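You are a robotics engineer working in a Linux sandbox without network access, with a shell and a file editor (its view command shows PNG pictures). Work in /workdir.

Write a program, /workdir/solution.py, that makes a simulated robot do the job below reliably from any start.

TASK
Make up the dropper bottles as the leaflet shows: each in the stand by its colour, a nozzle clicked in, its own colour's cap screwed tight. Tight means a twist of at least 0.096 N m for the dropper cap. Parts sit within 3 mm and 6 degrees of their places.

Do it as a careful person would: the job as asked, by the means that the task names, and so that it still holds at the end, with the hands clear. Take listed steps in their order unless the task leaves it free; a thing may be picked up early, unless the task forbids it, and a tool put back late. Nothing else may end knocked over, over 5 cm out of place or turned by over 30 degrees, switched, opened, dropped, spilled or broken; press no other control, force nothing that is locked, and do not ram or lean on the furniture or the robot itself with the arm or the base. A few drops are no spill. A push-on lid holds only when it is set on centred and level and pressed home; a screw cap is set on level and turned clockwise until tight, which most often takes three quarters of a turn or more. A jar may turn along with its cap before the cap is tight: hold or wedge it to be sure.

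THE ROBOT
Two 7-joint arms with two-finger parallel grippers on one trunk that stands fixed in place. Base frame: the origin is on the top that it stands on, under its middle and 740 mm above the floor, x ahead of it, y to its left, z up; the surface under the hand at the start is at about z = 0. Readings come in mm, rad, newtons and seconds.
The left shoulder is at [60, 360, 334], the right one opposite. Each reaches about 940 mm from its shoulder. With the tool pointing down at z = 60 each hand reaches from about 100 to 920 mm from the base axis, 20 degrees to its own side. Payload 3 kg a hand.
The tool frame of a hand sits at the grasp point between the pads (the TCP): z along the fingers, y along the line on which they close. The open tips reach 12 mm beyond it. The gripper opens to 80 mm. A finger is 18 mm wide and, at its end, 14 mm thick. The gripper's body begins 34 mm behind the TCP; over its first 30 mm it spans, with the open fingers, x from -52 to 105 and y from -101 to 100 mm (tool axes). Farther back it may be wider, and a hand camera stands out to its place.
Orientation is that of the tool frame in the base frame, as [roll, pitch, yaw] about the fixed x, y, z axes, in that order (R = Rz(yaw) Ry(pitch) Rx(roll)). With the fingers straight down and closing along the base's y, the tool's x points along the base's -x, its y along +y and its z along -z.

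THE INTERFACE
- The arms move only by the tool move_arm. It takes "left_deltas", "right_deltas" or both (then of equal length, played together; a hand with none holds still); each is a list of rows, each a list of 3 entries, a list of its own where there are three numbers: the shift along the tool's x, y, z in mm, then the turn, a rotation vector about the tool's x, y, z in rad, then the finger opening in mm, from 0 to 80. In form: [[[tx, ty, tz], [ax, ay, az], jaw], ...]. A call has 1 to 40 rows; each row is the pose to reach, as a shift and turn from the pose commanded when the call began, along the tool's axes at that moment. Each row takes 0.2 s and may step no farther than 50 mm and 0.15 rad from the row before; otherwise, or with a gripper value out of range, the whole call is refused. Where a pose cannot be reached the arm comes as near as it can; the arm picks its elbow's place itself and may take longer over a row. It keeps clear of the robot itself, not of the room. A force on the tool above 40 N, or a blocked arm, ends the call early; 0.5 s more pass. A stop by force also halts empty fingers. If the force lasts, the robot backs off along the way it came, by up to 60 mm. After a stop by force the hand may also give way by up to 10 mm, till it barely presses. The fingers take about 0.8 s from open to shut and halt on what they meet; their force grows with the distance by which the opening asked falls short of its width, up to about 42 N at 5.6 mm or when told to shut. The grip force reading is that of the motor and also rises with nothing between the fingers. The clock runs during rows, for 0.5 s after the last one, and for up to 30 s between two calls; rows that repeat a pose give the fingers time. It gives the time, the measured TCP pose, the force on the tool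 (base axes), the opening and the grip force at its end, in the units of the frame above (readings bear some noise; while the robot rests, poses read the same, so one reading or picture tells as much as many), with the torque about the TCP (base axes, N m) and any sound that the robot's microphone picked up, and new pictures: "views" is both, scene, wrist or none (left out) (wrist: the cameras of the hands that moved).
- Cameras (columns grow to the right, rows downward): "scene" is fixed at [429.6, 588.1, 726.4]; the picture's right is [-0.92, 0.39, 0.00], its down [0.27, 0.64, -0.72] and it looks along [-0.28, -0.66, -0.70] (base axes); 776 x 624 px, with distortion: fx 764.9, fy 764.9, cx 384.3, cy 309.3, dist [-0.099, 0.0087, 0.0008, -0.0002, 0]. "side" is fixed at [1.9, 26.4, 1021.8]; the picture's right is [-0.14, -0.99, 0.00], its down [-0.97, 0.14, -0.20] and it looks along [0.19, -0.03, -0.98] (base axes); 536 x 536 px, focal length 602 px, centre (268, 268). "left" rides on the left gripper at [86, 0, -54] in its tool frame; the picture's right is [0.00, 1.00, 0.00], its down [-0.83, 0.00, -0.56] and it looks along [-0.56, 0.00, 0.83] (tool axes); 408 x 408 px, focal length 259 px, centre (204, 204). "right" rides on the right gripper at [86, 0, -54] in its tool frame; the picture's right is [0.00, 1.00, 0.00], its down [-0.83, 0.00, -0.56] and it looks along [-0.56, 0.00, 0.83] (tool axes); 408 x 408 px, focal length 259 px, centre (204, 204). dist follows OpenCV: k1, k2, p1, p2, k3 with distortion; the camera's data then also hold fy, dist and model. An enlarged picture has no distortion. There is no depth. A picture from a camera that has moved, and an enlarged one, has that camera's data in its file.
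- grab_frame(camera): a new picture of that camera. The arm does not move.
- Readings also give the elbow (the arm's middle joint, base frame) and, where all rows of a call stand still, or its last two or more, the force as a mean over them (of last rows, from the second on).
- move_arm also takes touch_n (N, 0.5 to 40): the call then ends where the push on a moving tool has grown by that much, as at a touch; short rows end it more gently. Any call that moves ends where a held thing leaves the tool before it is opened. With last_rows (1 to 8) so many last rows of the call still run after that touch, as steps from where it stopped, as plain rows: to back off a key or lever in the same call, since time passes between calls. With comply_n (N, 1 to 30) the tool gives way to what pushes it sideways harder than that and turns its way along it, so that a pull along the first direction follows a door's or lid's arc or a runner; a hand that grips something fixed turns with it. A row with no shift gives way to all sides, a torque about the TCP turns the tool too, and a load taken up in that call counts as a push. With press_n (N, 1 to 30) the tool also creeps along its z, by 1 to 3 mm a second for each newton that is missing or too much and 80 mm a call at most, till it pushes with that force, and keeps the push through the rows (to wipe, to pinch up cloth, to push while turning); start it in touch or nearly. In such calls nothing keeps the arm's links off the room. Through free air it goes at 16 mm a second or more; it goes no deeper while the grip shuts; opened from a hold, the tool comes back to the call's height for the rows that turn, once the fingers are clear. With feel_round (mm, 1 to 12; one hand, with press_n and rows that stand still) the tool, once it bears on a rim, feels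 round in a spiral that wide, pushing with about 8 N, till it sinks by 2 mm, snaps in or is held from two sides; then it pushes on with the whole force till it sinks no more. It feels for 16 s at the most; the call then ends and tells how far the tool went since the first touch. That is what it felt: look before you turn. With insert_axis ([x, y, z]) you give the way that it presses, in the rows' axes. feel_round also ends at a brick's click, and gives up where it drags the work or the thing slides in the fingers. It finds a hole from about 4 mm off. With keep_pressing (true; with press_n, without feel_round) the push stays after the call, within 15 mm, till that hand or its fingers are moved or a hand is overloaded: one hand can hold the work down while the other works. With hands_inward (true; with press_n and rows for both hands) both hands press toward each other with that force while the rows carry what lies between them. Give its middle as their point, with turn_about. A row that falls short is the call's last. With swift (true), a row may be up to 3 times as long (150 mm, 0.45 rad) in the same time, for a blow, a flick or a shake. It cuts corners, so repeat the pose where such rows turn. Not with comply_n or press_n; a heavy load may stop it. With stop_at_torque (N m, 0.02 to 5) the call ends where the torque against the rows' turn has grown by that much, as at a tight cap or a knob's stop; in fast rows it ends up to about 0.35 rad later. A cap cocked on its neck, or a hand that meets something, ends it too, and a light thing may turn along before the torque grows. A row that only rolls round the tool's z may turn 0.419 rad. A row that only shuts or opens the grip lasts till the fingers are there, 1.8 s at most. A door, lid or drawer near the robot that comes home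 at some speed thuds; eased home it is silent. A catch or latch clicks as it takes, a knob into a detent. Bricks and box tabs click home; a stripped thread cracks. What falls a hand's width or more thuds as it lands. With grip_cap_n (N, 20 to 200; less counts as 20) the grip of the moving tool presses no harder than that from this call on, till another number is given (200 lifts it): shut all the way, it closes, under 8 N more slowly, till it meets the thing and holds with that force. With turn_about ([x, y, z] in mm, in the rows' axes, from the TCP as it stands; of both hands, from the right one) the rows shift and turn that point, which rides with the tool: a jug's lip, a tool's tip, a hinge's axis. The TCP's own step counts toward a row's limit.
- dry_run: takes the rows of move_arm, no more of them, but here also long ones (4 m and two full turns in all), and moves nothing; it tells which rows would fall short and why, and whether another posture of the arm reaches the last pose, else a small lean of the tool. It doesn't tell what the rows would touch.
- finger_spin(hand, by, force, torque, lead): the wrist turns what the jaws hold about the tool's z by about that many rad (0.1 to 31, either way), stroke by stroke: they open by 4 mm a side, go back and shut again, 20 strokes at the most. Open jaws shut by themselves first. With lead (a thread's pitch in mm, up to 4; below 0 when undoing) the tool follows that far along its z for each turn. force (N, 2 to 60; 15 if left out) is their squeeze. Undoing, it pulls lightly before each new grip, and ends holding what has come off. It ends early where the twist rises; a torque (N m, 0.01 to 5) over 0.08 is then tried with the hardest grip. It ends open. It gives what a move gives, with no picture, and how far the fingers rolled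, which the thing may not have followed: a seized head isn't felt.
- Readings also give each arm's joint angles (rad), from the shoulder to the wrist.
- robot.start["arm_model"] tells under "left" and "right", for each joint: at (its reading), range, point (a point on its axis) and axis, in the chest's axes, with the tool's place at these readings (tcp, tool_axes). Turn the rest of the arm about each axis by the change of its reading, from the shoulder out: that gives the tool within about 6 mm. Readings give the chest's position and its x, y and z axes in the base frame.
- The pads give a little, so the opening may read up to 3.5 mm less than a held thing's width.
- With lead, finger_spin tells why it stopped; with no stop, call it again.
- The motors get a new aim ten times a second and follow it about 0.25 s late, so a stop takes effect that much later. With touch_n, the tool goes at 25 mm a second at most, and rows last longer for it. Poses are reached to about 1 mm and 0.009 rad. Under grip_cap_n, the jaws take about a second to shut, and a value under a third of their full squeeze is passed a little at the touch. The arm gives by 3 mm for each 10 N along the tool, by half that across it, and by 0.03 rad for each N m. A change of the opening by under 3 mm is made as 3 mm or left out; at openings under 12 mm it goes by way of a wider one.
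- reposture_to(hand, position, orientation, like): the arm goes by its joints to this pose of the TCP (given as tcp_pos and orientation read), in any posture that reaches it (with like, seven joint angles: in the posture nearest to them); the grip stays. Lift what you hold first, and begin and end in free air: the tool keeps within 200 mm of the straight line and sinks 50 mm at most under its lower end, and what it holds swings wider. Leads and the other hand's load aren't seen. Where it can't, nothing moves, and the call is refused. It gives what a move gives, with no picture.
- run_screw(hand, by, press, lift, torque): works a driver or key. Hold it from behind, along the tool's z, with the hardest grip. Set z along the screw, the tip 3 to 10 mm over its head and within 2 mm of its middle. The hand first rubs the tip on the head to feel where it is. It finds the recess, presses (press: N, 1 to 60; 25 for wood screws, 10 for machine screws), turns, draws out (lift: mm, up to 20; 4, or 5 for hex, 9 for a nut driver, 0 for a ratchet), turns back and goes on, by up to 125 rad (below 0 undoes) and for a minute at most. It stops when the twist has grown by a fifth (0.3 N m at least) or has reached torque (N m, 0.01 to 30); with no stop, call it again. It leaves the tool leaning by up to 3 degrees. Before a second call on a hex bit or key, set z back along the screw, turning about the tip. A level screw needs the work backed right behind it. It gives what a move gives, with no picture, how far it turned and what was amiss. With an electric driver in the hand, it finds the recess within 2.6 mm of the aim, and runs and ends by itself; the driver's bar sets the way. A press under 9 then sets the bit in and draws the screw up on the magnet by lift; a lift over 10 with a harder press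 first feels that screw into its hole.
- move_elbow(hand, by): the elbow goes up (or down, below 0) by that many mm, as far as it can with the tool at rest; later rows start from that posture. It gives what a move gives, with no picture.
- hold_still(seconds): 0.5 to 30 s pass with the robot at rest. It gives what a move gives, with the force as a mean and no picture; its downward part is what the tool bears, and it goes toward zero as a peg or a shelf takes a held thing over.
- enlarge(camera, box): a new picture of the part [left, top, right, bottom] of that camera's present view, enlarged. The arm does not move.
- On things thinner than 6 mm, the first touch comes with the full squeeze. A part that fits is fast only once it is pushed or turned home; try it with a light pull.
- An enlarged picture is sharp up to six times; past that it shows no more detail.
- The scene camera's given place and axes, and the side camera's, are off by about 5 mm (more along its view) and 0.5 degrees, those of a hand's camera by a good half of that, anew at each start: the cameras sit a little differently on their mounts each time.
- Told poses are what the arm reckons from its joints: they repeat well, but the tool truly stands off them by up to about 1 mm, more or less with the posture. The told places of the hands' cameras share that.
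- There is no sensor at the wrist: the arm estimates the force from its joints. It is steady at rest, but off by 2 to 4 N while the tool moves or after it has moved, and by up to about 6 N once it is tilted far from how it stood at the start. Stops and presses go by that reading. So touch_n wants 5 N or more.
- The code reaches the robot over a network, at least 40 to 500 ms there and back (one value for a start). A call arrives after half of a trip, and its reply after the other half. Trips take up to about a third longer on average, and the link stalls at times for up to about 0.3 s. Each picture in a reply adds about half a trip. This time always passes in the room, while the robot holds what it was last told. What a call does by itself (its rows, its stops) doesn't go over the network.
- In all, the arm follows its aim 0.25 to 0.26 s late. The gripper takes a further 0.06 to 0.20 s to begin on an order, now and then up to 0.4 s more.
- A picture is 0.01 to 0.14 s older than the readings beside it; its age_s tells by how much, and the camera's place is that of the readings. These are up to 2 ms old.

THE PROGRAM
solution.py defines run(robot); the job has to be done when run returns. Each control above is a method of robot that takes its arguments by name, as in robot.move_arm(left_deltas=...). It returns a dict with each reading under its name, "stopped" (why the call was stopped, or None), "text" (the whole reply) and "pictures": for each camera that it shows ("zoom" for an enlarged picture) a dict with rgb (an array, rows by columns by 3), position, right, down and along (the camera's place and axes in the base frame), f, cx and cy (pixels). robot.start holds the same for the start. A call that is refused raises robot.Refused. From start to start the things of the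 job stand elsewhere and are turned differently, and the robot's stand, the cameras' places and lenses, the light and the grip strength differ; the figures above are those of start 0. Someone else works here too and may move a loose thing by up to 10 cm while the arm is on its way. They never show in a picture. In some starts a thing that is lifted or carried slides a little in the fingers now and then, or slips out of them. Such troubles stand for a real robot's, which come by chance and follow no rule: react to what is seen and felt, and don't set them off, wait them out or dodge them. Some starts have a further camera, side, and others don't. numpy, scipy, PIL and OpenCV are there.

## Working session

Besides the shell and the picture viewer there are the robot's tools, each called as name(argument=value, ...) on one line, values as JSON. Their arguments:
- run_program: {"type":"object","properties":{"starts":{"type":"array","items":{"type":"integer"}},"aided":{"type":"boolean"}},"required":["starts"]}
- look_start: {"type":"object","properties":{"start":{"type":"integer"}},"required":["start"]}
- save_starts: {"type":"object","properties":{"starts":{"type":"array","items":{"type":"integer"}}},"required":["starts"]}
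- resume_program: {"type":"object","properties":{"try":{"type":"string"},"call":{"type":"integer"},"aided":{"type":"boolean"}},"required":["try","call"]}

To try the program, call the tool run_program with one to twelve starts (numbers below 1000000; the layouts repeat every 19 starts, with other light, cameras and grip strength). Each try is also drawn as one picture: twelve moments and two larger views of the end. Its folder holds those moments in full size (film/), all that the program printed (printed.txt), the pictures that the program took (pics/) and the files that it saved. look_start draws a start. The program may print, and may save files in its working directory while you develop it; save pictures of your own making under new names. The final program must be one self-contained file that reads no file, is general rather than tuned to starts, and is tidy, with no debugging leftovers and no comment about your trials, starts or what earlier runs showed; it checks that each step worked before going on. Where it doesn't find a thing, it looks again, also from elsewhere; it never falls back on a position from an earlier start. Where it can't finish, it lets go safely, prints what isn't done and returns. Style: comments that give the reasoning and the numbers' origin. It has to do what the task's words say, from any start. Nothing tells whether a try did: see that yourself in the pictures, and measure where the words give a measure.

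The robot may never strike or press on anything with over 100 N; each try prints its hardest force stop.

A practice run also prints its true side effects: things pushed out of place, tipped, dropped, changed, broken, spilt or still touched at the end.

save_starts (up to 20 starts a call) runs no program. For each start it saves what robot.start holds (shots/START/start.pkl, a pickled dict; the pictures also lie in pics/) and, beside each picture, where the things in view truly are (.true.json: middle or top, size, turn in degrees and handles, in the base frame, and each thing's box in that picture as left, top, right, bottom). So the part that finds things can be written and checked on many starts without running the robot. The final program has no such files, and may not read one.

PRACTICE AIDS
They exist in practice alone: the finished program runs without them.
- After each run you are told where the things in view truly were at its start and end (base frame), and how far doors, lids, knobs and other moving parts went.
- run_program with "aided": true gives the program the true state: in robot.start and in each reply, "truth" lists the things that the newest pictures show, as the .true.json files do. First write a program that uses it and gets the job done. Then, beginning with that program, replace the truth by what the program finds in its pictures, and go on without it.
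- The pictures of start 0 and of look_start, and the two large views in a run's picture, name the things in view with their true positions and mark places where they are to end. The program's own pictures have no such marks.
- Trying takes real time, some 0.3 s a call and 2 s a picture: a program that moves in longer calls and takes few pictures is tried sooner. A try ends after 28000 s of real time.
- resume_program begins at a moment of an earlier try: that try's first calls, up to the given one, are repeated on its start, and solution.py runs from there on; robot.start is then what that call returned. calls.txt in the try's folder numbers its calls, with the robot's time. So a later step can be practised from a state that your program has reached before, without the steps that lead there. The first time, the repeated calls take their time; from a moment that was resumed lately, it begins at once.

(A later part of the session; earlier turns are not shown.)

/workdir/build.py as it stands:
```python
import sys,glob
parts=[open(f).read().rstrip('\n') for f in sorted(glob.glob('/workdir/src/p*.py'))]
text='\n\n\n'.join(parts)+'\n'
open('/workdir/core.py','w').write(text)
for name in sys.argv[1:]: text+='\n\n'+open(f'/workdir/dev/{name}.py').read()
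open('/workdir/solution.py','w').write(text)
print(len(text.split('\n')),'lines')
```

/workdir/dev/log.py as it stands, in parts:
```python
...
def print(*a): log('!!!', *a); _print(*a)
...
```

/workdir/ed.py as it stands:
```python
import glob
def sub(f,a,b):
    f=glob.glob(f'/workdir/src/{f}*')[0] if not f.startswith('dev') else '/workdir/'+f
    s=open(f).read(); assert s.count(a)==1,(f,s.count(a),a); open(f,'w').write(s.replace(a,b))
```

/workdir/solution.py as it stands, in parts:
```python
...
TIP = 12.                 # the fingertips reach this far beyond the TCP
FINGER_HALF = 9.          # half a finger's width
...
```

```bash
cd /workdir && python - <<'E'
from ed import sub
sub('p6','''            y = y[(np.abs(x) < FINGER_HALF + 1.5) & (z < TIP + 1.5)]
            if len(y) and 9 < np.ptp(y) < 60:
''','''            outside = np.maximum(np.abs(x) - FINGER_HALF, z - TIP)      # of the pads' outline
            held, y = y[outside < -2], y[outside < 1.5]
            if len(held) and np.ptp(held) > 11 and np.ptp(y) < 60:      # anything thinner is a nozzle's cone
''')
E
python build.py; export OMP_NUM_THREADS=1 OPENBLAS_NUM_THREADS=1
(PYTHONPATH=.:$PYTHONPATH timeout 280 python /tmp/d7.py 2 > /tmp/mc2.txt 2>&1; timeout 280 python -u t_mock.py q 16 37 > /tmp/a.txt 2>&1 ) &
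(PYTHONPATH=.:$PYTHONPATH timeout 280 python /tmp/d7.py 3 > /tmp/mc3.txt 2>&1; timeout 280 python -u t_mock.py q 12 15 > /tmp/b.txt 2>&1); wait; cat /tmp/mc2.txt /tmp/mc3.txt | grep -vc -e '-/0'; cut -c1-150 /tmp/a.txt /tmp/b.txt; awk 'length>120' solution.py
```

```text
2176 lines
27
== 16 ok 45 
   nozzle[ 306. -110.] l:move/22/4.3 >>>>PUT[ 340. -360.] 
   nozzle[126.   5.] r:move/13/5.5 >>>>>>PUT[ 420. -280.] 
   nozzle[322. -42.] r:move/31/4.6 >>PUT[380.  40.] 
== 37 ok 42 
   nozzle[ 263. -169.] l:move/17/0.3 >>>PUT[380. 200.] 
   nozzle[ 342. -179.] l:move/13/3.5 >>>>>>>PUT[ 420. -120.] 
== 12 ok 38 
   nozzle[470. -22.] r:move/17/2.5 >>>>PUT[ 340. -320.] 
   nozzle[107.  34.] r:move/17/7.1 >>>PUT[ 300. -240.] 
== 15 ok 38 
   nozzle[460.  28.] r:move/33/3.8 >>>>PUT[ 380. -240.] 
   nozzle[ 97. 127.] r:move/17/2.5 >>>>PUT[ 300. -120.] 
   yellow cap[110. -22.] l:move/43/6.8 >>>>>PUT[ 300. -200.] 
```

```bash
cd /workdir && python build.py && rm -rf src_bak_053 && cp -r src src_bak_053
```

```text
2176 lines
```

run_program(starts=[76,77,78,82,85,60])

```text
start 76: the program ran to its end; ended at 1481 s after 1174 calls; force stops 1, the hardest at 40 N; side effects: none; picture: runs/053_start76/film.png
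truly, at the start (base frame, mm): bottle stand middle [172.0, 28.0, 13.0], turned 131.0 degrees; paint bottle middle [129.0, 237.0, 39.0], turned 61.0 degrees; paint bottle middle [321.0, 211.0, 39.0], turned 42.0 degrees; paint bottle middle [238.0, 222.0, 39.0], turned -115.0 degrees; dropper nozzle middle [138.0, -169.0, 6.0], turned 164.0 degrees; dropper cap middle [357.0, -293.0, 13.0], turned -48.0 degrees; dropper nozzle middle [327.0, -87.0, 6.0], turned 26.0 degrees; dropper cap middle [257.0, -365.0, 13.0], turned 110.0 degrees; dropper nozzle middle [367.0, -227.0, 6.0], turned -22.0 degrees; dropper cap middle [253.0, -273.0, 13.0], turned 103.0 degrees; dropper leaflet middle [503.0, 30.0, 133.0], turned -89.0 degrees; paint pot middle [530.0, -470.0, 44.0], turned -93.0 degrees; box lid middle [495.0, 460.0, 147.0], turned -90.0 degrees; paint pot middle [480.0, -560.0, 44.0], turned -66.0 degrees; nozzle holder middle [213.0, -195.0, 8.0], turned -86.0 degrees; storage box middle [495.0, 460.0, 76.0], turned -90.0 degrees
truly, at the end (base frame, mm): bottle stand middle [172.0, 28.0, 13.0], turned 131.0 degrees; paint bottle middle [206.0, -27.0, 43.0], turned 39.0 degrees; paint bottle middle [165.0, 22.0, 43.0], turned 131.0 degrees; paint bottle middle [123.0, 69.0, 43.0], turned -49.0 degrees; dropper nozzle middle [206.0, -27.0, 92.0], turned 157.0 degrees; dropper cap middle [206.0, -27.0, 90.0], turned -170.0 degrees; dropper nozzle middle [123.0, 69.0, 92.0], turned -126.0 degrees; dropper cap middle [165.0, 22.0, 90.0], turned 87.0 degrees; dropper nozzle middle [165.0, 22.0, 92.0], turned -140.0 degrees; dropper cap middle [123.0, 69.0, 90.0], turned 85.0 degrees
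the yellow cap has slid in the right hand; planning anew
the red cap is no longer where it was; looking again
All three bottles are made up.

start 77: the program ran to its end; ended at 1336 s after 1037 calls; force stops 0; side effects: none; picture: runs/053_start77/film.png
truly, at the start (base frame, mm): bottle stand middle [350.0, 29.0, 13.0], turned 48.0 degrees; paint bottle middle [245.0, 188.0, 39.0], turned -118.0 degrees; paint bottle middle [421.0, 212.0, 39.0], turned 36.0 degrees; paint bottle middle [121.0, 53.0, 39.0], turned 84.0 degrees; dropper nozzle middle [203.0, -149.0, 6.0], turned -25.0 degrees; dropper cap middle [411.0, -350.0, 13.0], turned -57.0 degrees; dropper nozzle middle [296.0, -118.0, 6.0], turned -177.0 degrees; dropper cap middle [141.0, -183.0, 13.0], turned 129.0 degrees; dropper nozzle middle [413.0, -217.0, 6.0], turned 133.0 degrees; dropper cap middle [222.0, -266.0, 13.0], turned -81.0 degrees; dropper leaflet middle [587.0, -85.0, 133.0], turned -85.0 degrees; nozzle holder middle [330.0, -175.0, 8.0], turned -90.0 degrees; box lid middle [595.0, 460.0, 147.0], turned -90.0 degrees; paint pot middle [630.0, -470.0, 44.0], turned -93.0 degrees; storage box middle [595.0, 460.0, 76.0], turned -90.0 degrees; paint pot middle [580.0, -560.0, 44.0], turned -66.0 degrees
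truly, at the end (base frame, mm): bottle stand middle [351.0, 28.0, 13.0], turned 48.0 degrees; paint bottle middle [301.0, -12.0, 43.0], turned 48.0 degrees; paint bottle middle [344.0, 35.0, 43.0], turned 47.0 degrees; paint bottle middle [387.0, 83.0, 43.0], turned 137.0 degrees; dropper nozzle middle [301.0, -12.0, 92.0], turned 169.0 degrees; dropper cap middle [301.0, -12.0, 90.0], turned -147.0 degrees; dropper nozzle middle [344.0, 35.0, 92.0], turned 169.0 degrees; dropper cap middle [344.0, 35.0, 90.0], turned -148.0 degrees; dropper nozzle middle [387.0, 83.0, 92.0], turned -57.0 degrees; dropper cap middle [387.0, 83.0, 90.0], turned 34.0 degrees
the yellow cap has slid in the right hand; planning anew
All three bottles are made up.

start 78: the program ran to its end; ended at 1342 s after 1036 calls; force stops 0; side effects: none; picture: runs/053_start78/film.png
truly, at the start (base frame, mm): bottle stand middle [368.0, 42.0, 13.0], turned -118.0 degrees; paint bottle middle [329.0, 236.0, 39.0], turned -64.0 degrees; paint bottle middle [436.0, 192.0, 39.0], turned 87.0 degrees; paint bottle middle [234.0, 31.0, 39.0], turned 86.0 degrees; dropper nozzle middle [148.0, -57.0, 6.0], turned -152.0 degrees; dropper cap middle [386.0, -292.0, 13.0], turned 40.0 degrees; dropper nozzle middle [343.0, -211.0, 6.0], turned -112.0 degrees; dropper cap middle [274.0, -299.0, 13.0], turned 141.0 degrees; dropper nozzle middle [431.0, -164.0, 6.0], turned -180.0 degrees; dropper cap middle [215.0, -213.0, 13.0], turned -67.0 degrees; paint pot middle [630.0, -470.0, 44.0], turned -93.0 degrees; dropper leaflet middle [599.0, 19.0, 133.0], turned -86.0 degrees; box lid middle [595.0, 460.0, 147.0], turned -90.0 degrees; paint pot middle [580.0, -560.0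, 44.0], turned -66.0 degrees; storage box middle [595.0, 460.0, 76.0], turned -90.0 degrees; nozzle holder middle [330.0, -175.0, 8.0], turned -90.0 degrees
truly, at the end (base frame, mm): bottle stand middle [369.0, 44.0, 13.0], turned -118.0 degrees; paint bottle middle [408.0, 95.0, 43.0], turned -119.0 degrees; paint bottle middle [377.0, 39.0, 43.0], turned 61.0 degrees; paint bottle middle [347.0, -18.0, 43.0], turned -118.0 degrees; dropper nozzle middle [408.0, 96.0, 92.0], turned -167.0 degrees; dropper cap middle [408.0, 95.0, 90.0], turned 44.0 degrees; dropper nozzle middle [347.0, -18.0, 92.0], turned 94.0 degrees; dropper cap middle [377.0, 39.0, 90.0], turned 52.0 degrees; dropper nozzle middle [377.0, 39.0, 92.0], turned -57.0 degrees; dropper cap middle [347.0, -18.0, 90.0], turned 47.0 degrees
the yellow cap cannot be taken as planned; planning anew
All three bottles are made up.

start 82: the program ran to its end; ended at 1525 s after 929 calls; force stops 0; side effects: none; picture: runs/053_start82/film.png
truly, at the start (base frame, mm): bottle stand middle [257.0, 11.0, 13.0], turned -154.0 degrees; paint bottle middle [90.0, 156.0, 39.0], turned -97.0 degrees; paint bottle middle [446.0, 189.0, 39.0], turned -82.0 degrees; paint bottle middle [287.0, 207.0, 39.0], turned 149.0 degrees; dropper nozzle middle [417.0, 10.0, 6.0], turned 158.0 degrees; dropper cap middle [488.0, -328.0, 13.0], turned 4.0 degrees; dropper nozzle middle [456.0, -127.0, 6.0], turned -50.0 degrees; dropper cap middle [206.0, -234.0, 13.0], turned 48.0 degrees; dropper nozzle middle [476.0, -268.0, 6.0], turned -62.0 degrees; dropper cap middle [378.0, -305.0, 13.0], turned -96.0 degrees; box lid middle [595.0, 460.0, 147.0], turned -90.0 degrees; dropper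 leaflet middle [609.0, 6.0, 133.0], turned -88.0 degrees; storage box middle [595.0, 460.0, 76.0], turned -90.0 degrees; nozzle holder middle [330.0, -175.0, 8.0], turned -90.0 degrees; paint pot middle [630.0, -470.0, 44.0], turned -93.0 degrees
truly, at the end (base frame, mm): bottle stand middle [258.0, 11.0, 13.0], turned -154.0 degrees; paint bottle middle [320.0, 30.0, 43.0], turned -156.0 degrees; paint bottle middle [263.0, 2.0, 43.0], turned -64.0 degrees; paint bottle middle [205.0, -26.0, 43.0], turned -156.0 degrees; dropper nozzle middle [263.0, 2.0, 92.0], turned 146.0 degrees; dropper cap middle [320.0, 30.0, 90.0], turned -126.0 degrees; dropper nozzle middle [320.0, 30.0, 92.0], turned -155.0 degrees; dropper cap middle [263.0, 2.0, 90.0], turned 55.0 degrees; dropper nozzle middle [205.0, -26.0, 92.0], turned 159.0 degrees; dropper cap middle [205.0, -26.0, 90.0], turned -156.0 degrees
All three bottles are made up.

start 85: the program ran to its end; ended at 1669 s after 1025 calls; force stops 0; side effects: none; picture: runs/053_start85/film.png
truly, at the start (base frame, mm): bottle stand middle [325.0, 23.0, 13.0], turned -88.0 degrees; paint bottle middle [216.0, 211.0, 39.0], turned 15.0 degrees; paint bottle middle [436.0, 146.0, 39.0], turned -48.0 degrees; paint bottle middle [202.0, 101.0, 39.0], turned 1.0 degrees; dropper nozzle middle [188.0, -148.0, 6.0], turned -147.0 degrees; dropper cap middle [442.0, -261.0, 13.0], turned 107.0 degrees; dropper nozzle middle [344.0, -138.0, 6.0], turned 80.0 degrees; dropper cap middle [226.0, -270.0, 13.0], turned 174.0 degrees; dropper nozzle middle [423.0, -107.0, 6.0], turned -78.0 degrees; dropper cap middle [449.0, -333.0, 13.0], turned 112.0 degrees; dropper leaflet middle [589.0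, 43.0, 133.0], turned -89.0 degrees; paint pot middle [630.0, -470.0, 44.0], turned -93.0 degrees; box lid middle [595.0, 460.0, 147.0], turned -90.0 degrees; paint pot middle [580.0, -560.0, 44.0], turned -66.0 degrees; storage box middle [595.0, 460.0, 76.0], turned -90.0 degrees; nozzle holder middle [340.0, -181.0, 8.0], turned -90.0 degrees
truly, at the end (base frame, mm): bottle stand middle [326.0, 25.0, 13.0], turned -88.0 degrees; paint bottle middle [334.0, 90.0, 43.0], turned 1.0 degrees; paint bottle middle [336.0, 26.0, 43.0], turned 1.0 degrees; paint bottle middle [339.0, -38.0, 43.0], turned 92.0 degrees; dropper nozzle middle [336.0, 26.0, 92.0], turned 166.0 degrees; dropper cap middle [334.0, 90.0, 90.0], turned 61.0 degrees; dropper nozzle middle [339.0, -38.0, 92.0], turned -123.0 degrees; dropper cap middle [336.0, 26.0, 90.0], turned 76.0 degrees; dropper nozzle middle [334.0, 90.0, 92.0], turned -176.0 degrees; dropper cap middle [339.0, -38.0, 90.0], turned 47.0 degrees
the yellow cap cannot be taken as planned; planning anew
All three bottles are made up.

start 60: the program ran to its end; ended at 1634 s after 1329 calls; force stops 0; side effects: none; picture: runs/053_start60/film.png
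truly, at the start (base frame, mm): bottle stand middle [311.0, 5.0, 13.0], turned -90.0 degrees; paint bottle middle [96.0, 80.0, 39.0], turned -172.0 degrees; paint bottle middle [276.0, 207.0, 39.0], turned 44.0 degrees; paint bottle middle [205.0, 67.0, 39.0], turned 20.0 degrees; dropper nozzle middle [210.0, -149.0, 6.0], turned 144.0 degrees; dropper cap middle [401.0, -243.0, 13.0], turned 9.0 degrees; dropper nozzle middle [285.0, -220.0, 6.0], turned 165.0 degrees; dropper cap middle [190.0, -295.0, 13.0], turned -9.0 degrees; dropper nozzle middle [414.0, 11.0, 6.0], turned 45.0 degrees; dropper cap middle [271.0, -319.0, 13.0], turned 173.0 degrees; box lid middle [595.0, 460.0, 147.0], turned -90.0 degrees; dropper leaflet middle [549.0, -19.0, 133.0], turned -89.0 degrees; storage box middle [595.0, 460.0, 76.0], turned -90.0 degrees; paint pot middle [630.0, -470.0, 44.0], turned -93.0 degrees; nozzle holder middle [330.0, -175.0, 8.0], turned -90.0 degrees; paint pot middle [580.0, -560.0, 44.0], turned -66.0 degrees
truly, at the end (base frame, mm): bottle stand middle [312.0, 6.0, 13.0], turned -90.0 degrees; paint bottle middle [322.0, 70.0, 43.0], turned -90.0 degrees; paint bottle middle [322.0, 6.0, 43.0], turned -3.0 degrees; paint bottle middle [322.0, -58.0, 43.0], turned 89.0 degrees; dropper nozzle middle [322.0, 70.0, 92.0], turned -153.0 degrees; dropper cap middle [322.0, 70.0, 90.0], turned 74.0 degrees; dropper nozzle middle [322.0, 6.0, 92.0], turned 177.0 degrees; dropper cap middle [322.0, 6.0, 90.0], turned 151.0 degrees; dropper nozzle middle [322.0, -59.0, 92.0], turned 164.0 degrees; dropper cap middle [322.0, -59.0, 90.0], turned -177.0 degrees
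the blue cap is no longer where it was; looking again
the blue cap has slid in the right hand; planning anew
the yellow cap has slid in the right hand; planning anew
All three bottles are made up.
```

```bash
cd /workdir && head -c 600 runs/053_start76/calls.txt; echo; grep -n -i -E "limit|40 N|blocked" runs/053_start76/calls.txt | cut -c1-260 | head; ls runs/053_start76 | head
```

```text
1 1.2 s move_arm
2 3.3 s reposture_to
3 5.1 s move_arm
4 7.1 s reposture_to
5 8.7 s reposture_to
6 10.1 s move_arm
7 11.2 s hold_still
8 11.3 s enlarge
9 12.7 s move_arm
10 13.8 s hold_still
11 13.9 s enlarge
12 14.1 s enlarge
13 15.1 s move_arm
14 16.4 s hold_still
15 16.4 s grab_frame
16 16.6 s enlarge
17 16.8 s enlarge
18 16.9 s enlarge
19 17.1 s enlarge
20 17.2 s enlarge
21 17.3 s enlarge
22 17.5 s enlarge
23 17.6 s enlarge
24 17.8 s enlarge
25 19.9 s reposture_to
26 20.7 s move_arm
27 21.8 s hold_still
28 21.9 s grab_frame
29 22.0 s enlarge
30 22.1 s enlarge
31 22.3 s enlarge
32 22.4 s en
calls.txt
film
film.png
pics
printed.txt
solution.py
```

View /workdir/runs/053_start76/film.png

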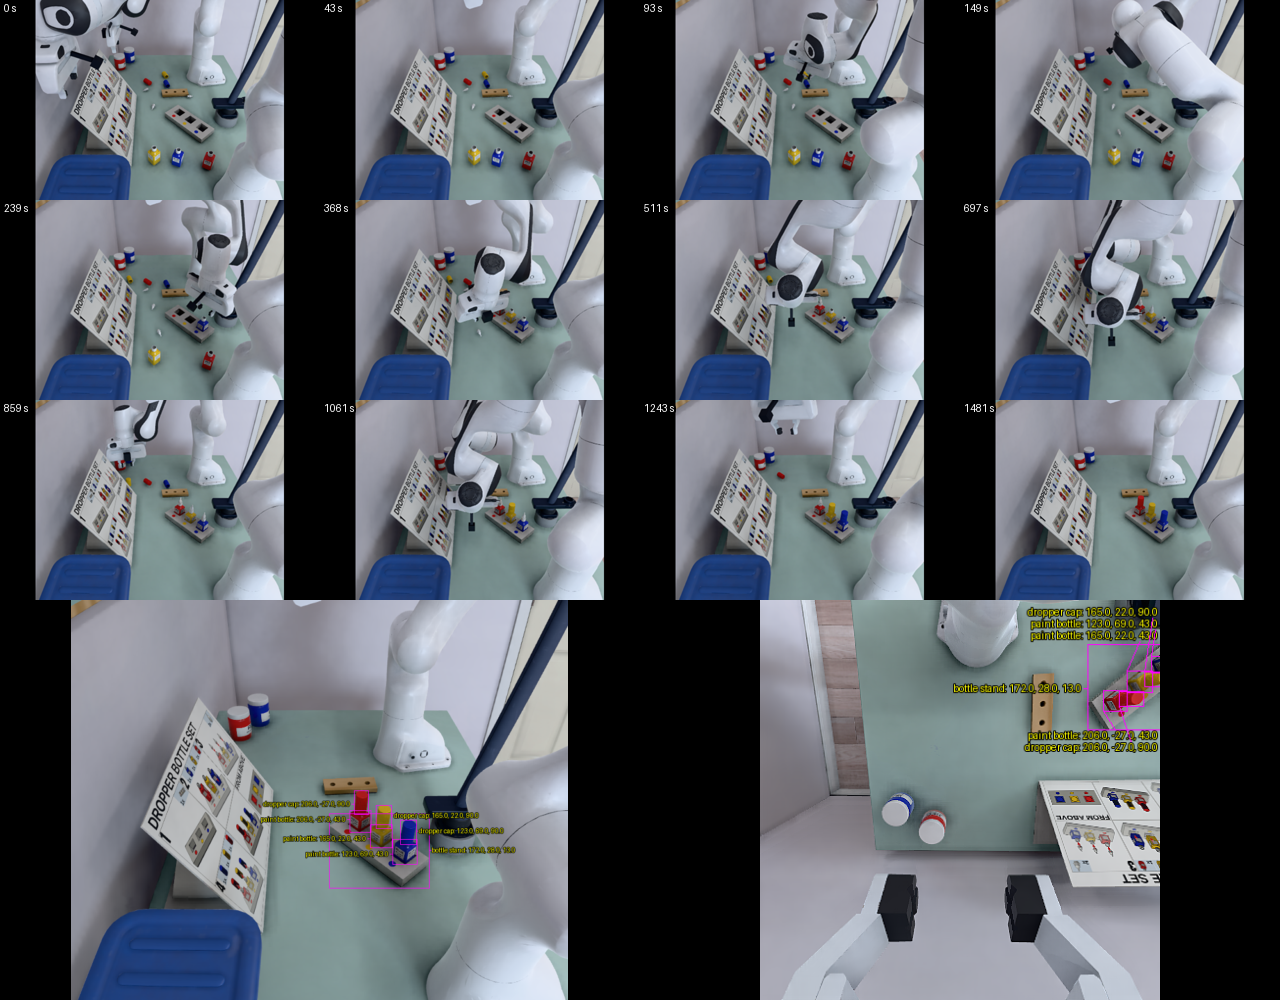

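```bash
cd /workdir && python - <<'E'
rows=[l.split() for l in open('runs/053_start76/calls.txt')]
t=[float(r[1]) for r in rows]; n=[r[3] for r in rows]
code={'move_arm':'m','hold_still':'h','enlarge':'e','reposture_to':'R','grab_frame':'g'}
s=''.join(code[x] for x in n)
import re
for m in re.finditer(r'e(mh){6,}',s):
    print(m.start()+1,t[m.start()],' '.join(f'{t[k]-t[k-1]:.1f}' for k in range(m.start()+1,m.end()+3) if s[k]=='m'), s[m.end():m.end()+8])
print({' '.join(r[4:]) for r in rows if len(r)>4})
E
```

```text
85 72.7 1.5 0.8 1.0 0.8 0.8 0.8 1.4 1.2 3.8 RRmhmmhm
362 441.3 0.9 0.8 0.8 0.8 0.8 0.8 0.8 0.8 0.8 0.8 0.8 0.8 1.0 mmhmheRR
404 487.3 1.0 0.8 0.8 1.0 1.0 1.7 1.3 RRRRmhRm
434 525.1 0.9 0.8 0.8 1.0 0.8 0.9 0.8 1.6 1.0 1.6 1.6 mmRRRRRh
467 562.6 0.9 0.8 0.8 0.8 0.7 0.7 0.9 0.7 0.8 0.8 0.8 1.0 mmhmheRR
595 721.6 0.9 0.8 0.8 0.8 0.8 0.8 0.8 0.8 0.8 0.8 0.8 0.8 1.5 mmhmheRR
816 1025.0 1.0 0.8 0.8 1.0 0.8 0.8 1.6 1.3 1.3 RRmhRmhe
1059 1331.0 1.0 0.9 0.8 1.0 0.8 1.6 1.0 1.6 1.6 mmRRRRRR
set()
```

```bash
cd /workdir && python - <<'E'
rows=[l.split() for l in open('runs/053_start76/calls.txt')]
t=[float(r[1]) for r in rows]; n=[r[3] for r in rows]
code={'move_arm':'m','hold_still':'h','enlarge':'e','reposture_to':'R','grab_frame':'g'}
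s=''.join(code[x] for x in n)
import re
for m in re.finditer(r'mhem{4,5}he',s):
    print(m.start()+1,t[m.start()],' '.join(f'{s[k]}{t[k]-t[k-1]:.1f}' for k in range(m.start(),m.end())))
for a,b in ((345,392),(580,625)): print(a,' '.join(f'{s[k]}{t[k]-t[k-1]:.1f}' for k in range(a,b)))
print(' '.join(f'{s[k]}{t[k]-t[k-1]:.1f}' for k in range(462,495)))
E
```

```text
345 m0.8 h1.1 m1.6 h1.1 m1.0 h1.1 m1.6 m1.5 R1.6 R3.4 R3.3 h1.1 e0.1 e0.2 m1.5 h1.1 e0.1 m0.9 h1.1 m0.8 h1.1 m0.8 h1.3 m0.8 h1.1 m0.8 h1.1 m0.8 h1.1 m0.8 h1.0 m0.8 h1.1 m0.8 h1.1 m0.8 h1.1 m0.8 h1.1 m0.8 m1.0 h1.1 m1.2 h1.1 e0.1 R3.2 R3.8
580 m1.6 h1.1 m1.0 h1.1 m1.6 m1.6 R1.6 R3.2 R3.4 h1.1 e0.1 e0.2 m1.6 h1.0 e0.1 m0.9 h1.1 m0.8 h1.1 m0.8 h1.2 m0.8 h1.1 m0.8 h1.1 m0.8 h1.1 m0.8 h1.1 m0.8 h1.1 m0.8 h1.1 m0.8 h1.1 m0.8 h1.1 m0.8 m1.5 h1.0 m1.2 h1.1 e0.1 R4.6 R2.4
m1.5 h1.1 m0.8 h1.1 e0.1 m0.9 h1.1 m0.8 h1.1 m0.8 h1.1 m0.8 h1.1 m0.7 h1.2 m0.7 h1.1 m0.9 h1.1 m0.7 h1.2 m0.8 h1.1 m0.8 h1.1 m0.8 m1.0 h1.2 m1.3 h1.0 e0.1 R6.7 R3.1
```

```bash
cd /workdir && printf 'def run(robot):\n    print("resumed")\n' > solution.py
```

```text
(no output)
```

resume_program(try="053_start76", call=625)

```text
start 76: the program ran to its end; ended at 749 s after 0 calls; force stops 0; side effects: none; picture: runs/054_start76/film.png
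truly, at the start (base frame, mm): bottle stand middle [172.0, 28.0, 13.0], turned 131.0 degrees; paint bottle middle [129.0, 237.0, 39.0], turned 61.0 degrees; paint bottle middle [321.0, 211.0, 39.0], turned 42.0 degrees; paint bottle middle [238.0, 222.0, 39.0], turned -115.0 degrees; dropper nozzle middle [138.0, -169.0, 6.0], turned 164.0 degrees; dropper cap middle [357.0, -293.0, 13.0], turned -48.0 degrees; dropper nozzle middle [327.0, -87.0, 6.0], turned 26.0 degrees; dropper cap middle [257.0, -365.0, 13.0], turned 110.0 degrees; dropper nozzle middle [367.0, -227.0, 6.0], turned -22.0 degrees; dropper cap middle [253.0, -273.0, 13.0], turned 103.0 degrees; dropper leaflet middle [503.0, 30.0, 133.0], turned -89.0 degrees; paint pot middle [530.0, -470.0, 44.0], turned -93.0 degrees; box lid middle [495.0, 460.0, 147.0], turned -90.0 degrees; paint pot middle [480.0, -560.0, 44.0], turned -66.0 degrees; nozzle holder middle [213.0, -195.0, 8.0], turned -86.0 degrees; storage box middle [495.0, 460.0, 76.0], turned -90.0 degrees
truly, at the end (base frame, mm): bottle stand middle [172.0, 28.0, 13.0], turned 131.0 degrees; paint bottle middle [207.0, -28.0, 43.0], turned 41.0 degrees; paint bottle middle [165.0, 21.0, 43.0], turned 131.0 degrees; paint bottle middle [123.0, 70.0, 43.0], turned -49.0 degrees; dropper nozzle middle [206.0, -28.0, 92.0], turned 160.0 degrees; dropper cap middle [357.0, -293.0, 13.0], turned -48.0 degrees; dropper nozzle middle [123.0, 70.0, 92.0], turned -125.0 degrees; dropper cap middle [458.0, -320.0, 13.0], turned -161.0 degrees; dropper nozzle middle [197.0, 60.0, 32.0], turned 106.0 degrees; dropper cap middle [253.0, -273.0, 13.0], turned 103.0 degrees; dropper leaflet middle [503.0, 30.0, 133.0], turned -89.0 degrees
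resumed
```

```bash
cd /workdir && python build.py
```

```text
2176 lines
```

```bash
cd /workdir && cat src/p3_vision.py && python build.py log
```

```text
# ---------------------------------------------------------------- pictures and outline fitting

class View:
    """A picture with the pose of its camera (x right, y down, z along the view)."""

    def __init__(self, picture, camera, covers=(), table=(0, 0)):
        """covers: convex pieces in front of all else. table: the table's green and warm in this camera."""
        self.rgb, self.focal, self.camera, self.table = picture['rgb'], picture['f'], camera, table
        self.centre = np.array([picture['cx'], picture['cy']]) - 0.5    # pixel k spans k to k + 1
        self.size = np.array(self.rgb.shape[1::-1])
        self.eye = camera[:3, 3]
        # Differences of logarithms keep a surface's colour the same in light and shade.
        red, green, blue = cv2.split(np.log(cv2.GaussianBlur(self.rgb.astype(np.float32), (0, 0), 0.8) + 8))
        # Light, green and warm. White differs from the table by only 0.1 in green, so that is raised above shadows.
        self.channels = cv2.merge([(red + green + blue) / 3, 5 * (green - (red + blue) / 2), red - blue])
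        self.covers = [self.hull(cover)[1] for cover in covers]
        self.maps = {}

    def depth(self, points):
        return (points - self.eye) @ self.camera[:3, 2]

    def project(self, points):
        local = (points - self.eye) @ self.camera[:3, :3]
        return self.centre + self.focal * local[..., :2] / np.maximum(local[..., 2:], 1)

    def scale(self, point):
        """Pixels a mm at that point."""
        return self.focal / max(self.depth(point), 1)

    def ray(self, pixels):
        flat = (np.asarray(pixels, float) - self.centre) / self.focal
        return np.concatenate([flat, np.ones_like(flat[..., :1])], -1) @ self.camera[:3, :3].T

    def on_level(self, pixels, height):
        ray = self.ray(pixels)
        return self.eye + ray * (height - self.eye[2]) / np.minimum(ray[..., 2:], -1e-3)

    def hull(self, points):
        pixels = self.project(points)
        order = cv2.convexHull(pixels.astype(np.float32), returnPoints=False).ravel()
        return order, pixels[order]

    def shows(self, pixels, margin=2):
        """Which pixels lie in the picture and are not behind a finger."""
        seen = ((pixels > margin) & (pixels < self.size - 1 - margin)).all(-1)
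        for cover in self.covers:
            seen &= outside(cover, pixels) > margin
        return seen

    def hidden(self, points, blocks):
        """Which points have a block between them and the camera."""
        steps = np.geomspace(1.5, 150, 30)
        toward = self.eye - points
        rays = points[:, None] + steps[:, None] * (toward / np.linalg.norm(toward, axis=1)[:, None])[:, None]
        middle = rays.mean(0)
        width = np.linalg.norm(rays[:, 0] - middle[0], axis=1).max()
        hidden = np.zeros(len(points), bool)
        for block in blocks:
            near = block.distance(middle) < width
            if near.any():
                hidden |= (block.distance(rays[:, near]) < -0.3).any(1)
        return hidden

    def likeness(self, colour):
        """From 0 to 1, how much each pixel looks like that colour; 'any' is all but the table's."""
        if colour not in self.maps:
            light, green, warm = cv2.split(self.channels)
            light, green, warm = light - np.median(light), (green - self.table[0]) / 5, warm - self.table[1]
            # Sun and shade change the table's green by 0.02 and its warm by 0.2; each ramp begins there or beyond.
            if colour == 'red':
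                found = ramp(-green, 0.2, 0.4) * ramp(warm, 0.5, 0.9)
            elif colour == 'yellow':
                found = ramp(green, 0.05, 0.2) * ramp(warm, 0.7, 1.2)
            elif colour == 'blue':
                found = ramp(-warm, 0.5, 0.9)
            elif colour == 'wood':
                found = ramp(warm, 0.35, 0.6) * ramp(-np.abs(green + 0.05), -0.25, -0.15)
            elif colour == 'bright':    # white has the hue of the grey stand, but is brighter by 0.3
                found = self.likeness('white') * ramp(light, -0.4, 0.5)
            elif colour == 'white':
                found = (ramp(-green, 0.015, 0.07) * ramp(-np.abs(warm), -0.65, -0.45) * ramp(green, -0.35, -0.25)
                         * ramp(light, -1.2, -0.8))
            else:
                found = np.maximum(ramp(-green, 0.015, 0.07), ramp(np.abs(warm), 0.35, 0.6))
            self.maps[colour] = cv2.convertScaleAbs(found, alpha=255)      # as bytes, to spare memory
        return self.maps[colour] * np.float32(1 / 255)


def ramp(values, low, high):
    return np.clip((values - low) / (high - low), 0, 1).astype(np.float32)


def sample(image, pixels):
    pixels = np.asarray(pixels, np.float32)
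    if pixels.ndim == 2:
        return sample(image, pixels[None])[0]
    return cv2.remap(image, pixels[..., 0], pixels[..., 1], cv2.INTER_LINEAR, borderMode=cv2.BORDER_REPLICATE)


def sides(hull):
    edges = np.roll(hull, -1, 0) - hull
    lengths = np.linalg.norm(edges, axis=1) + 1e-9
    return edges, lengths, np.c_[edges[:, 1], -edges[:, 0]] / lengths[:, None]


def outside(hull, pixels):
    """How far pixels lie outside a convex polygon (below 0: inside)."""
    _, lengths, normals = sides(hull)
    real = lengths > 1e-3
    return (pixels @ normals[real].T - (hull * normals).sum(1)[real]).max(-1)


def outline(view, shape, place, blocks=()):
    """Points of the shape's visible outline: in its own frame, as pixels, and the outward normals."""
    spacing = max(1.5, shape.radius * view.scale(carry(place, shape.middle)) / 25)
    pieces = shape.pieces + shape.marks
    hulls = [view.hull(carry(place, piece)) for piece in pieces]
    found = []
    for k, (order, hull) in enumerate(hulls):
        edges, lengths, normals = sides(hull)
        ends = np.cumsum(lengths)
        along = np.arange(spacing / 2, ends[-1], spacing)
        side = np.searchsorted(ends, along)
        share = (1 - (ends[side] - along) / lengths[side])[:, None]
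        points = pieces[k][order[side]] * (1 - share) + pieces[k][np.roll(order, -1)[side]] * share
        pixels = hull[side] + edges[side] * share
        seen = view.shows(pixels)
        for m, (_, other) in enumerate(hulls):
            if m != k and k < len(shape.pieces):
                seen &= outside(other, pixels) > 0.5
        found.append(np.c_[points, pixels, normals[side]][seen])
    found = np.vstack(found)
    if len(found):
        found = found[~view.hidden(carry(place, found[:, :3]), blocks)]
    return found[:, :3], found[:, 3:5], found[:, 5:]


def find_edges(image, pixels, normals, reach):
    """Offset along each normal to the strongest edge within reach, and that edge's slope.

    In a picture of one channel only edges from dark to bright count.
    """
    steps = np.arange(-reach - 1, reach + 1.01, 0.5)
    profile = sample(image, pixels[:, None] + normals[:, None] * steps[:, None])
    slope = profile[:, 2:] - profile[:, :-2]
    if slope.ndim == 3:
        slope = np.linalg.norm(slope, axis=2)
    steps = steps[1:-1]
    best = np.argmax((slope * (1 - 0.4 * (steps / reach) ** 2))[:, 1:-1], 1) + 1
    before, peak, after = (slope[np.arange(len(best)), best + k] for k in (-1, 0, 1))
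    vertex = np.clip(0.5 * (before - after) / np.minimum(before - 2 * peak + after, -1e-9), -1, 1)
    return steps[best] + 0.5 * vertex, peak


FLAT = (30, 30, 0, 0, 0, 1)     # spreads for a thing that rests on a level: x, y and its turn about z
FREE = (30, 30, 30, 1, 1, 1)
EDGE = 0.05                     # the least slope a pixel of a true edge; grain stays below it


def fit(views, shape, place, spread=FLAT, reach=3., blocks=(), axes=np.eye(3)):
    """Move a shape until its outline lies on the edges in all views.

    spread tells how far it may be off in shift and turn along axes; reach is the first search range in mm.
    What the blocks hide is left out. Gives the pose and the share of the outline that has an edge under it.
    """
    basis = np.kron(np.eye(2), axes) * np.array(spread, float)
    moved = np.zeros(6)
    for share in (1, 0.6, 0.35, 0.2, 0.12):
        matches = []
        for view in views:
            points, pixels, normals = outline(view, shape, place, blocks)
            if len(points):
                scale = view.scale(carry(place, shape.middle))
                span = max(reach * share * scale, 2)
                offsets, slopes = find_edges(view.channels, pixels, normals, span)
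                matches.append((view, points, pixels + offsets[:, None] * normals, normals,
                                np.minimum(slopes / (2 * EDGE), 1), scale, span))
        for _ in range(3):
            pivot = carry(place, shape.middle)
            normal, pull = np.eye(6), -moved
            for view, points, edges, normals, trust, scale, span in matches:
                points = carry(place, points)
                pixels = view.project(points)
                misses = ((edges - pixels) * normals).sum(1)
                slant = ((pixels - view.centre) * normals).sum(1) / view.focal
                pushes = np.c_[normals, -slant] @ view.camera[:3, :3].T * (view.focal / view.depth(points))[:, None]
                rows = np.c_[pushes, np.cross(points - pivot, pushes)] @ basis
                # Cauchy weights drop stray edges. Neighbours err alike, so a point counts as good to 0.4 mm only.
                weights = trust / (1 + (misses / (0.3 * span)) ** 2) / (1 + (0.4 * scale) ** 2)
                normal = normal + rows.T @ (rows * weights[:, None])
                pull = pull + rows.T @ (weights * misses)
            step = np.linalg.solve(normal, pull)
            moved = moved + step
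            step = basis @ step
            place = shift(*pivot + step[:3]) @ turn(step[3:]) @ shift(*-pivot) @ place
    return place, support(views, shape, place, blocks)


def support(views, shape, place, blocks=()):
    """The share of the outline that has an edge within a third of a mm (a pixel at least)."""
    hits = [np.zeros(0)]
    for view in views:
        _, pixels, normals = outline(view, shape, place, blocks)
        if len(pixels):
            near = max(view.scale(carry(place, shape.middle)) / 3, 1)
            offsets, slopes = find_edges(view.channels, pixels, normals, 2.5 * near)
            hits.append((np.abs(offsets) < near) & (slopes > EDGE))
    hits = np.concatenate(hits)
    return hits.sum() / max(len(hits), 30)


def sweep(view, likeness, shape, places, radius):
    """Slide each pose's silhouette over a likeness map, up to radius mm; the best matches come first.

    The score is the correlation of the map with the silhouette against a band round it.
    """
    middle = carry(places[0], shape.middle)
    grain = shape.radius / 22                     # mm a cell: fine enough to show a flange or a corner
    zoom = 1 / (grain * view.scale(middle))
    half, span = 36, int(radius / grain) + 1
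    spot = view.project(middle)
    if zoom < 0.7:
        likeness = cv2.GaussianBlur(likeness, (0, 0), 0.4 / zoom)
    grid = np.stack(np.meshgrid(*[np.arange(-half - span, half + span + 1)] * 2), -1)
    patch = sample(likeness, spot + grid / zoom) * view.shows(spot + grid / zoom, 0).astype(np.float32)
    matches = []
    for place in places:
        centre = carry(place, shape.middle)
        inner = np.zeros((2 * half + 1,) * 2, np.uint8)
        for piece in shape.pieces + shape.marks:
            cells = (view.hull(carry(place, piece))[1] - view.project(centre)) * zoom + half
            cv2.fillConvexPoly(inner, np.round(cells * 16).astype(np.int32), 1, shift=4)
        both = cv2.dilate(inner, cv2.getStructuringElement(cv2.MORPH_ELLIPSE, (9, 9))).astype(np.float32)
        share, window = inner.sum() / both.sum(), both / both.sum()
        mean, square, cross = (cv2.matchTemplate(image, kernel.astype(np.float32), cv2.TM_CCORR) for image, kernel in
                               ((patch, window), (patch ** 2, window), (patch, (inner - share) * window)))
        scores = cross / np.sqrt(share * (1 - share) * (np.maximum(square - mean ** 2, 0) + 0.01))
        _, best, _, cell = cv2.minMaxLoc(scores)
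        there = view.on_level(spot + (np.array(cell) - span) / zoom, centre[2])
        matches.append((best, shift(*there - centre) @ place))
    return sorted(matches, key=first, reverse=True)


# ---------------------------------------------------------------- the hand's camera

# Where the camera is meant to sit in the tool frame; its true seat is some mm off, most along its view.
MOUNT = aimed((86.3, 0, -54.1), (-0.5622, 0, 0.8270), Y)


def finger_lines(opening):
    """Edges of both fingers as points in the tool frame, each with the direction from dark to bright."""
    lines = []
    for side in (-1, 1):
        for start, end, toward in (((8.87, 9.36, -4.5), (8.87, 9.36, 7.5), Y),    # black pad to white finger
                                   ((7.5, 7.96, -5.79), (-3, 7.96, -5.79), Y),    # the same behind the pad
                                   ((7.4, 3, 10.87), (7.4, 7, 10.97), Z),         # the pad's tip
                                   ((8.52, 2, -5.11), (8.52, 7.5, -5.11), Z)):    # the pad's heel
            mirror = np.array([1, side, 1])
            lines.append(((np.linspace(start, end, 12) + (0, opening / 2, 0)) * mirror, toward * mirror))
    return lines


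def calibrate(shots):
    """The camera's true seat, from enlarged pictures of the fingers: (picture, opening) pairs."""
    greys = [cv2.GaussianBlur(np.sqrt(picture['rgb'].astype(np.float32).mean(2)), (0, 0), 0.8) for picture, _ in shots]
    views = [View(picture, MOUNT) for picture, _ in shots]

    def lines_in(view, opening, margin):
        for k, (points, toward) in enumerate(finger_lines(opening)):
            pixels = view.project(points)
            if view.shows(pixels, margin).all():
                normal = unit((pixels[-1] - pixels[0])[::-1] * (1, -1))
                yield k, points, pixels, normal * np.sign(normal @ (view.project(points[0] + toward) - pixels[0]))

    # Coarse: of all seats on a grid, the one that has most contrast across the lines.
    seats = corners(*[np.arange(-9, 9.1, 0.75)] * 3) * (1, 1, 2) @ MOUNT[:3, :3].T
    contrast = np.zeros(len(seats))
    for view, grey, (_, opening) in zip(views, greys, shots):
        soft = cv2.GaussianBlur(grey, (0, 0), 4)
        for _, points, _, normal in lines_in(view, opening, -20):
            pixels = view.project(points[::3] - seats[:, None])
            contrast += np.minimum(sample(soft, pixels + 5 * normal) - sample(soft, pixels - 5 * normal), 4).sum(1)

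    def seat(errors):
        return shift(*MOUNT[:3, 3] + errors[:3]) @ turn(errors[3:6]) @ shift(*-MOUNT[:3, 3]) @ MOUNT

    def openings(errors):
        for view, (_, opening) in zip(views, shots):
            view.camera = seat(errors)
            view.eye = view.camera[:3, 3]
        return [opening + errors[6 + (opening > 40)] for _, opening in shots]

    # Fine: shift, turn and the error of the two openings, each held by how far it is likely to be off.
    errors = np.r_[seats[contrast.argmax()], np.zeros(5)]
    likely = np.array([4, 3, 4, 0.004, 0.004, 0.004, 0.15, 0.15])
    for reach in (14, 7, 4):
        edges = []
        for n, (view, grey, opening) in enumerate(zip(views, greys, openings(errors))):
            for k, _, pixels, normal in lines_in(view, opening, 4):
                offsets, _ = find_edges(grey, pixels, np.tile(normal, (len(pixels), 1)), reach)
                edges.append((n, k, pixels @ normal + offsets, normal))

        def misses(errors):
            lines = [finger_lines(opening) for opening in openings(errors)]
            return np.concatenate([(views[n].project(lines[n][k][0]) @ normal - found) * 1000 / views[n].focal
                                   for n, k, found, normal in edges] + [errors / likely])    # in tenths of a mm

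        result = least_squares(misses, errors, loss='soft_l1', x_scale=likely, max_nfev=20)
        errors = result.x
    if np.median(np.abs(result.fun)) > 1:
        raise Trouble('the fingers do not show clearly enough to calibrate the camera')
    return seat(errors)
2278 lines
```

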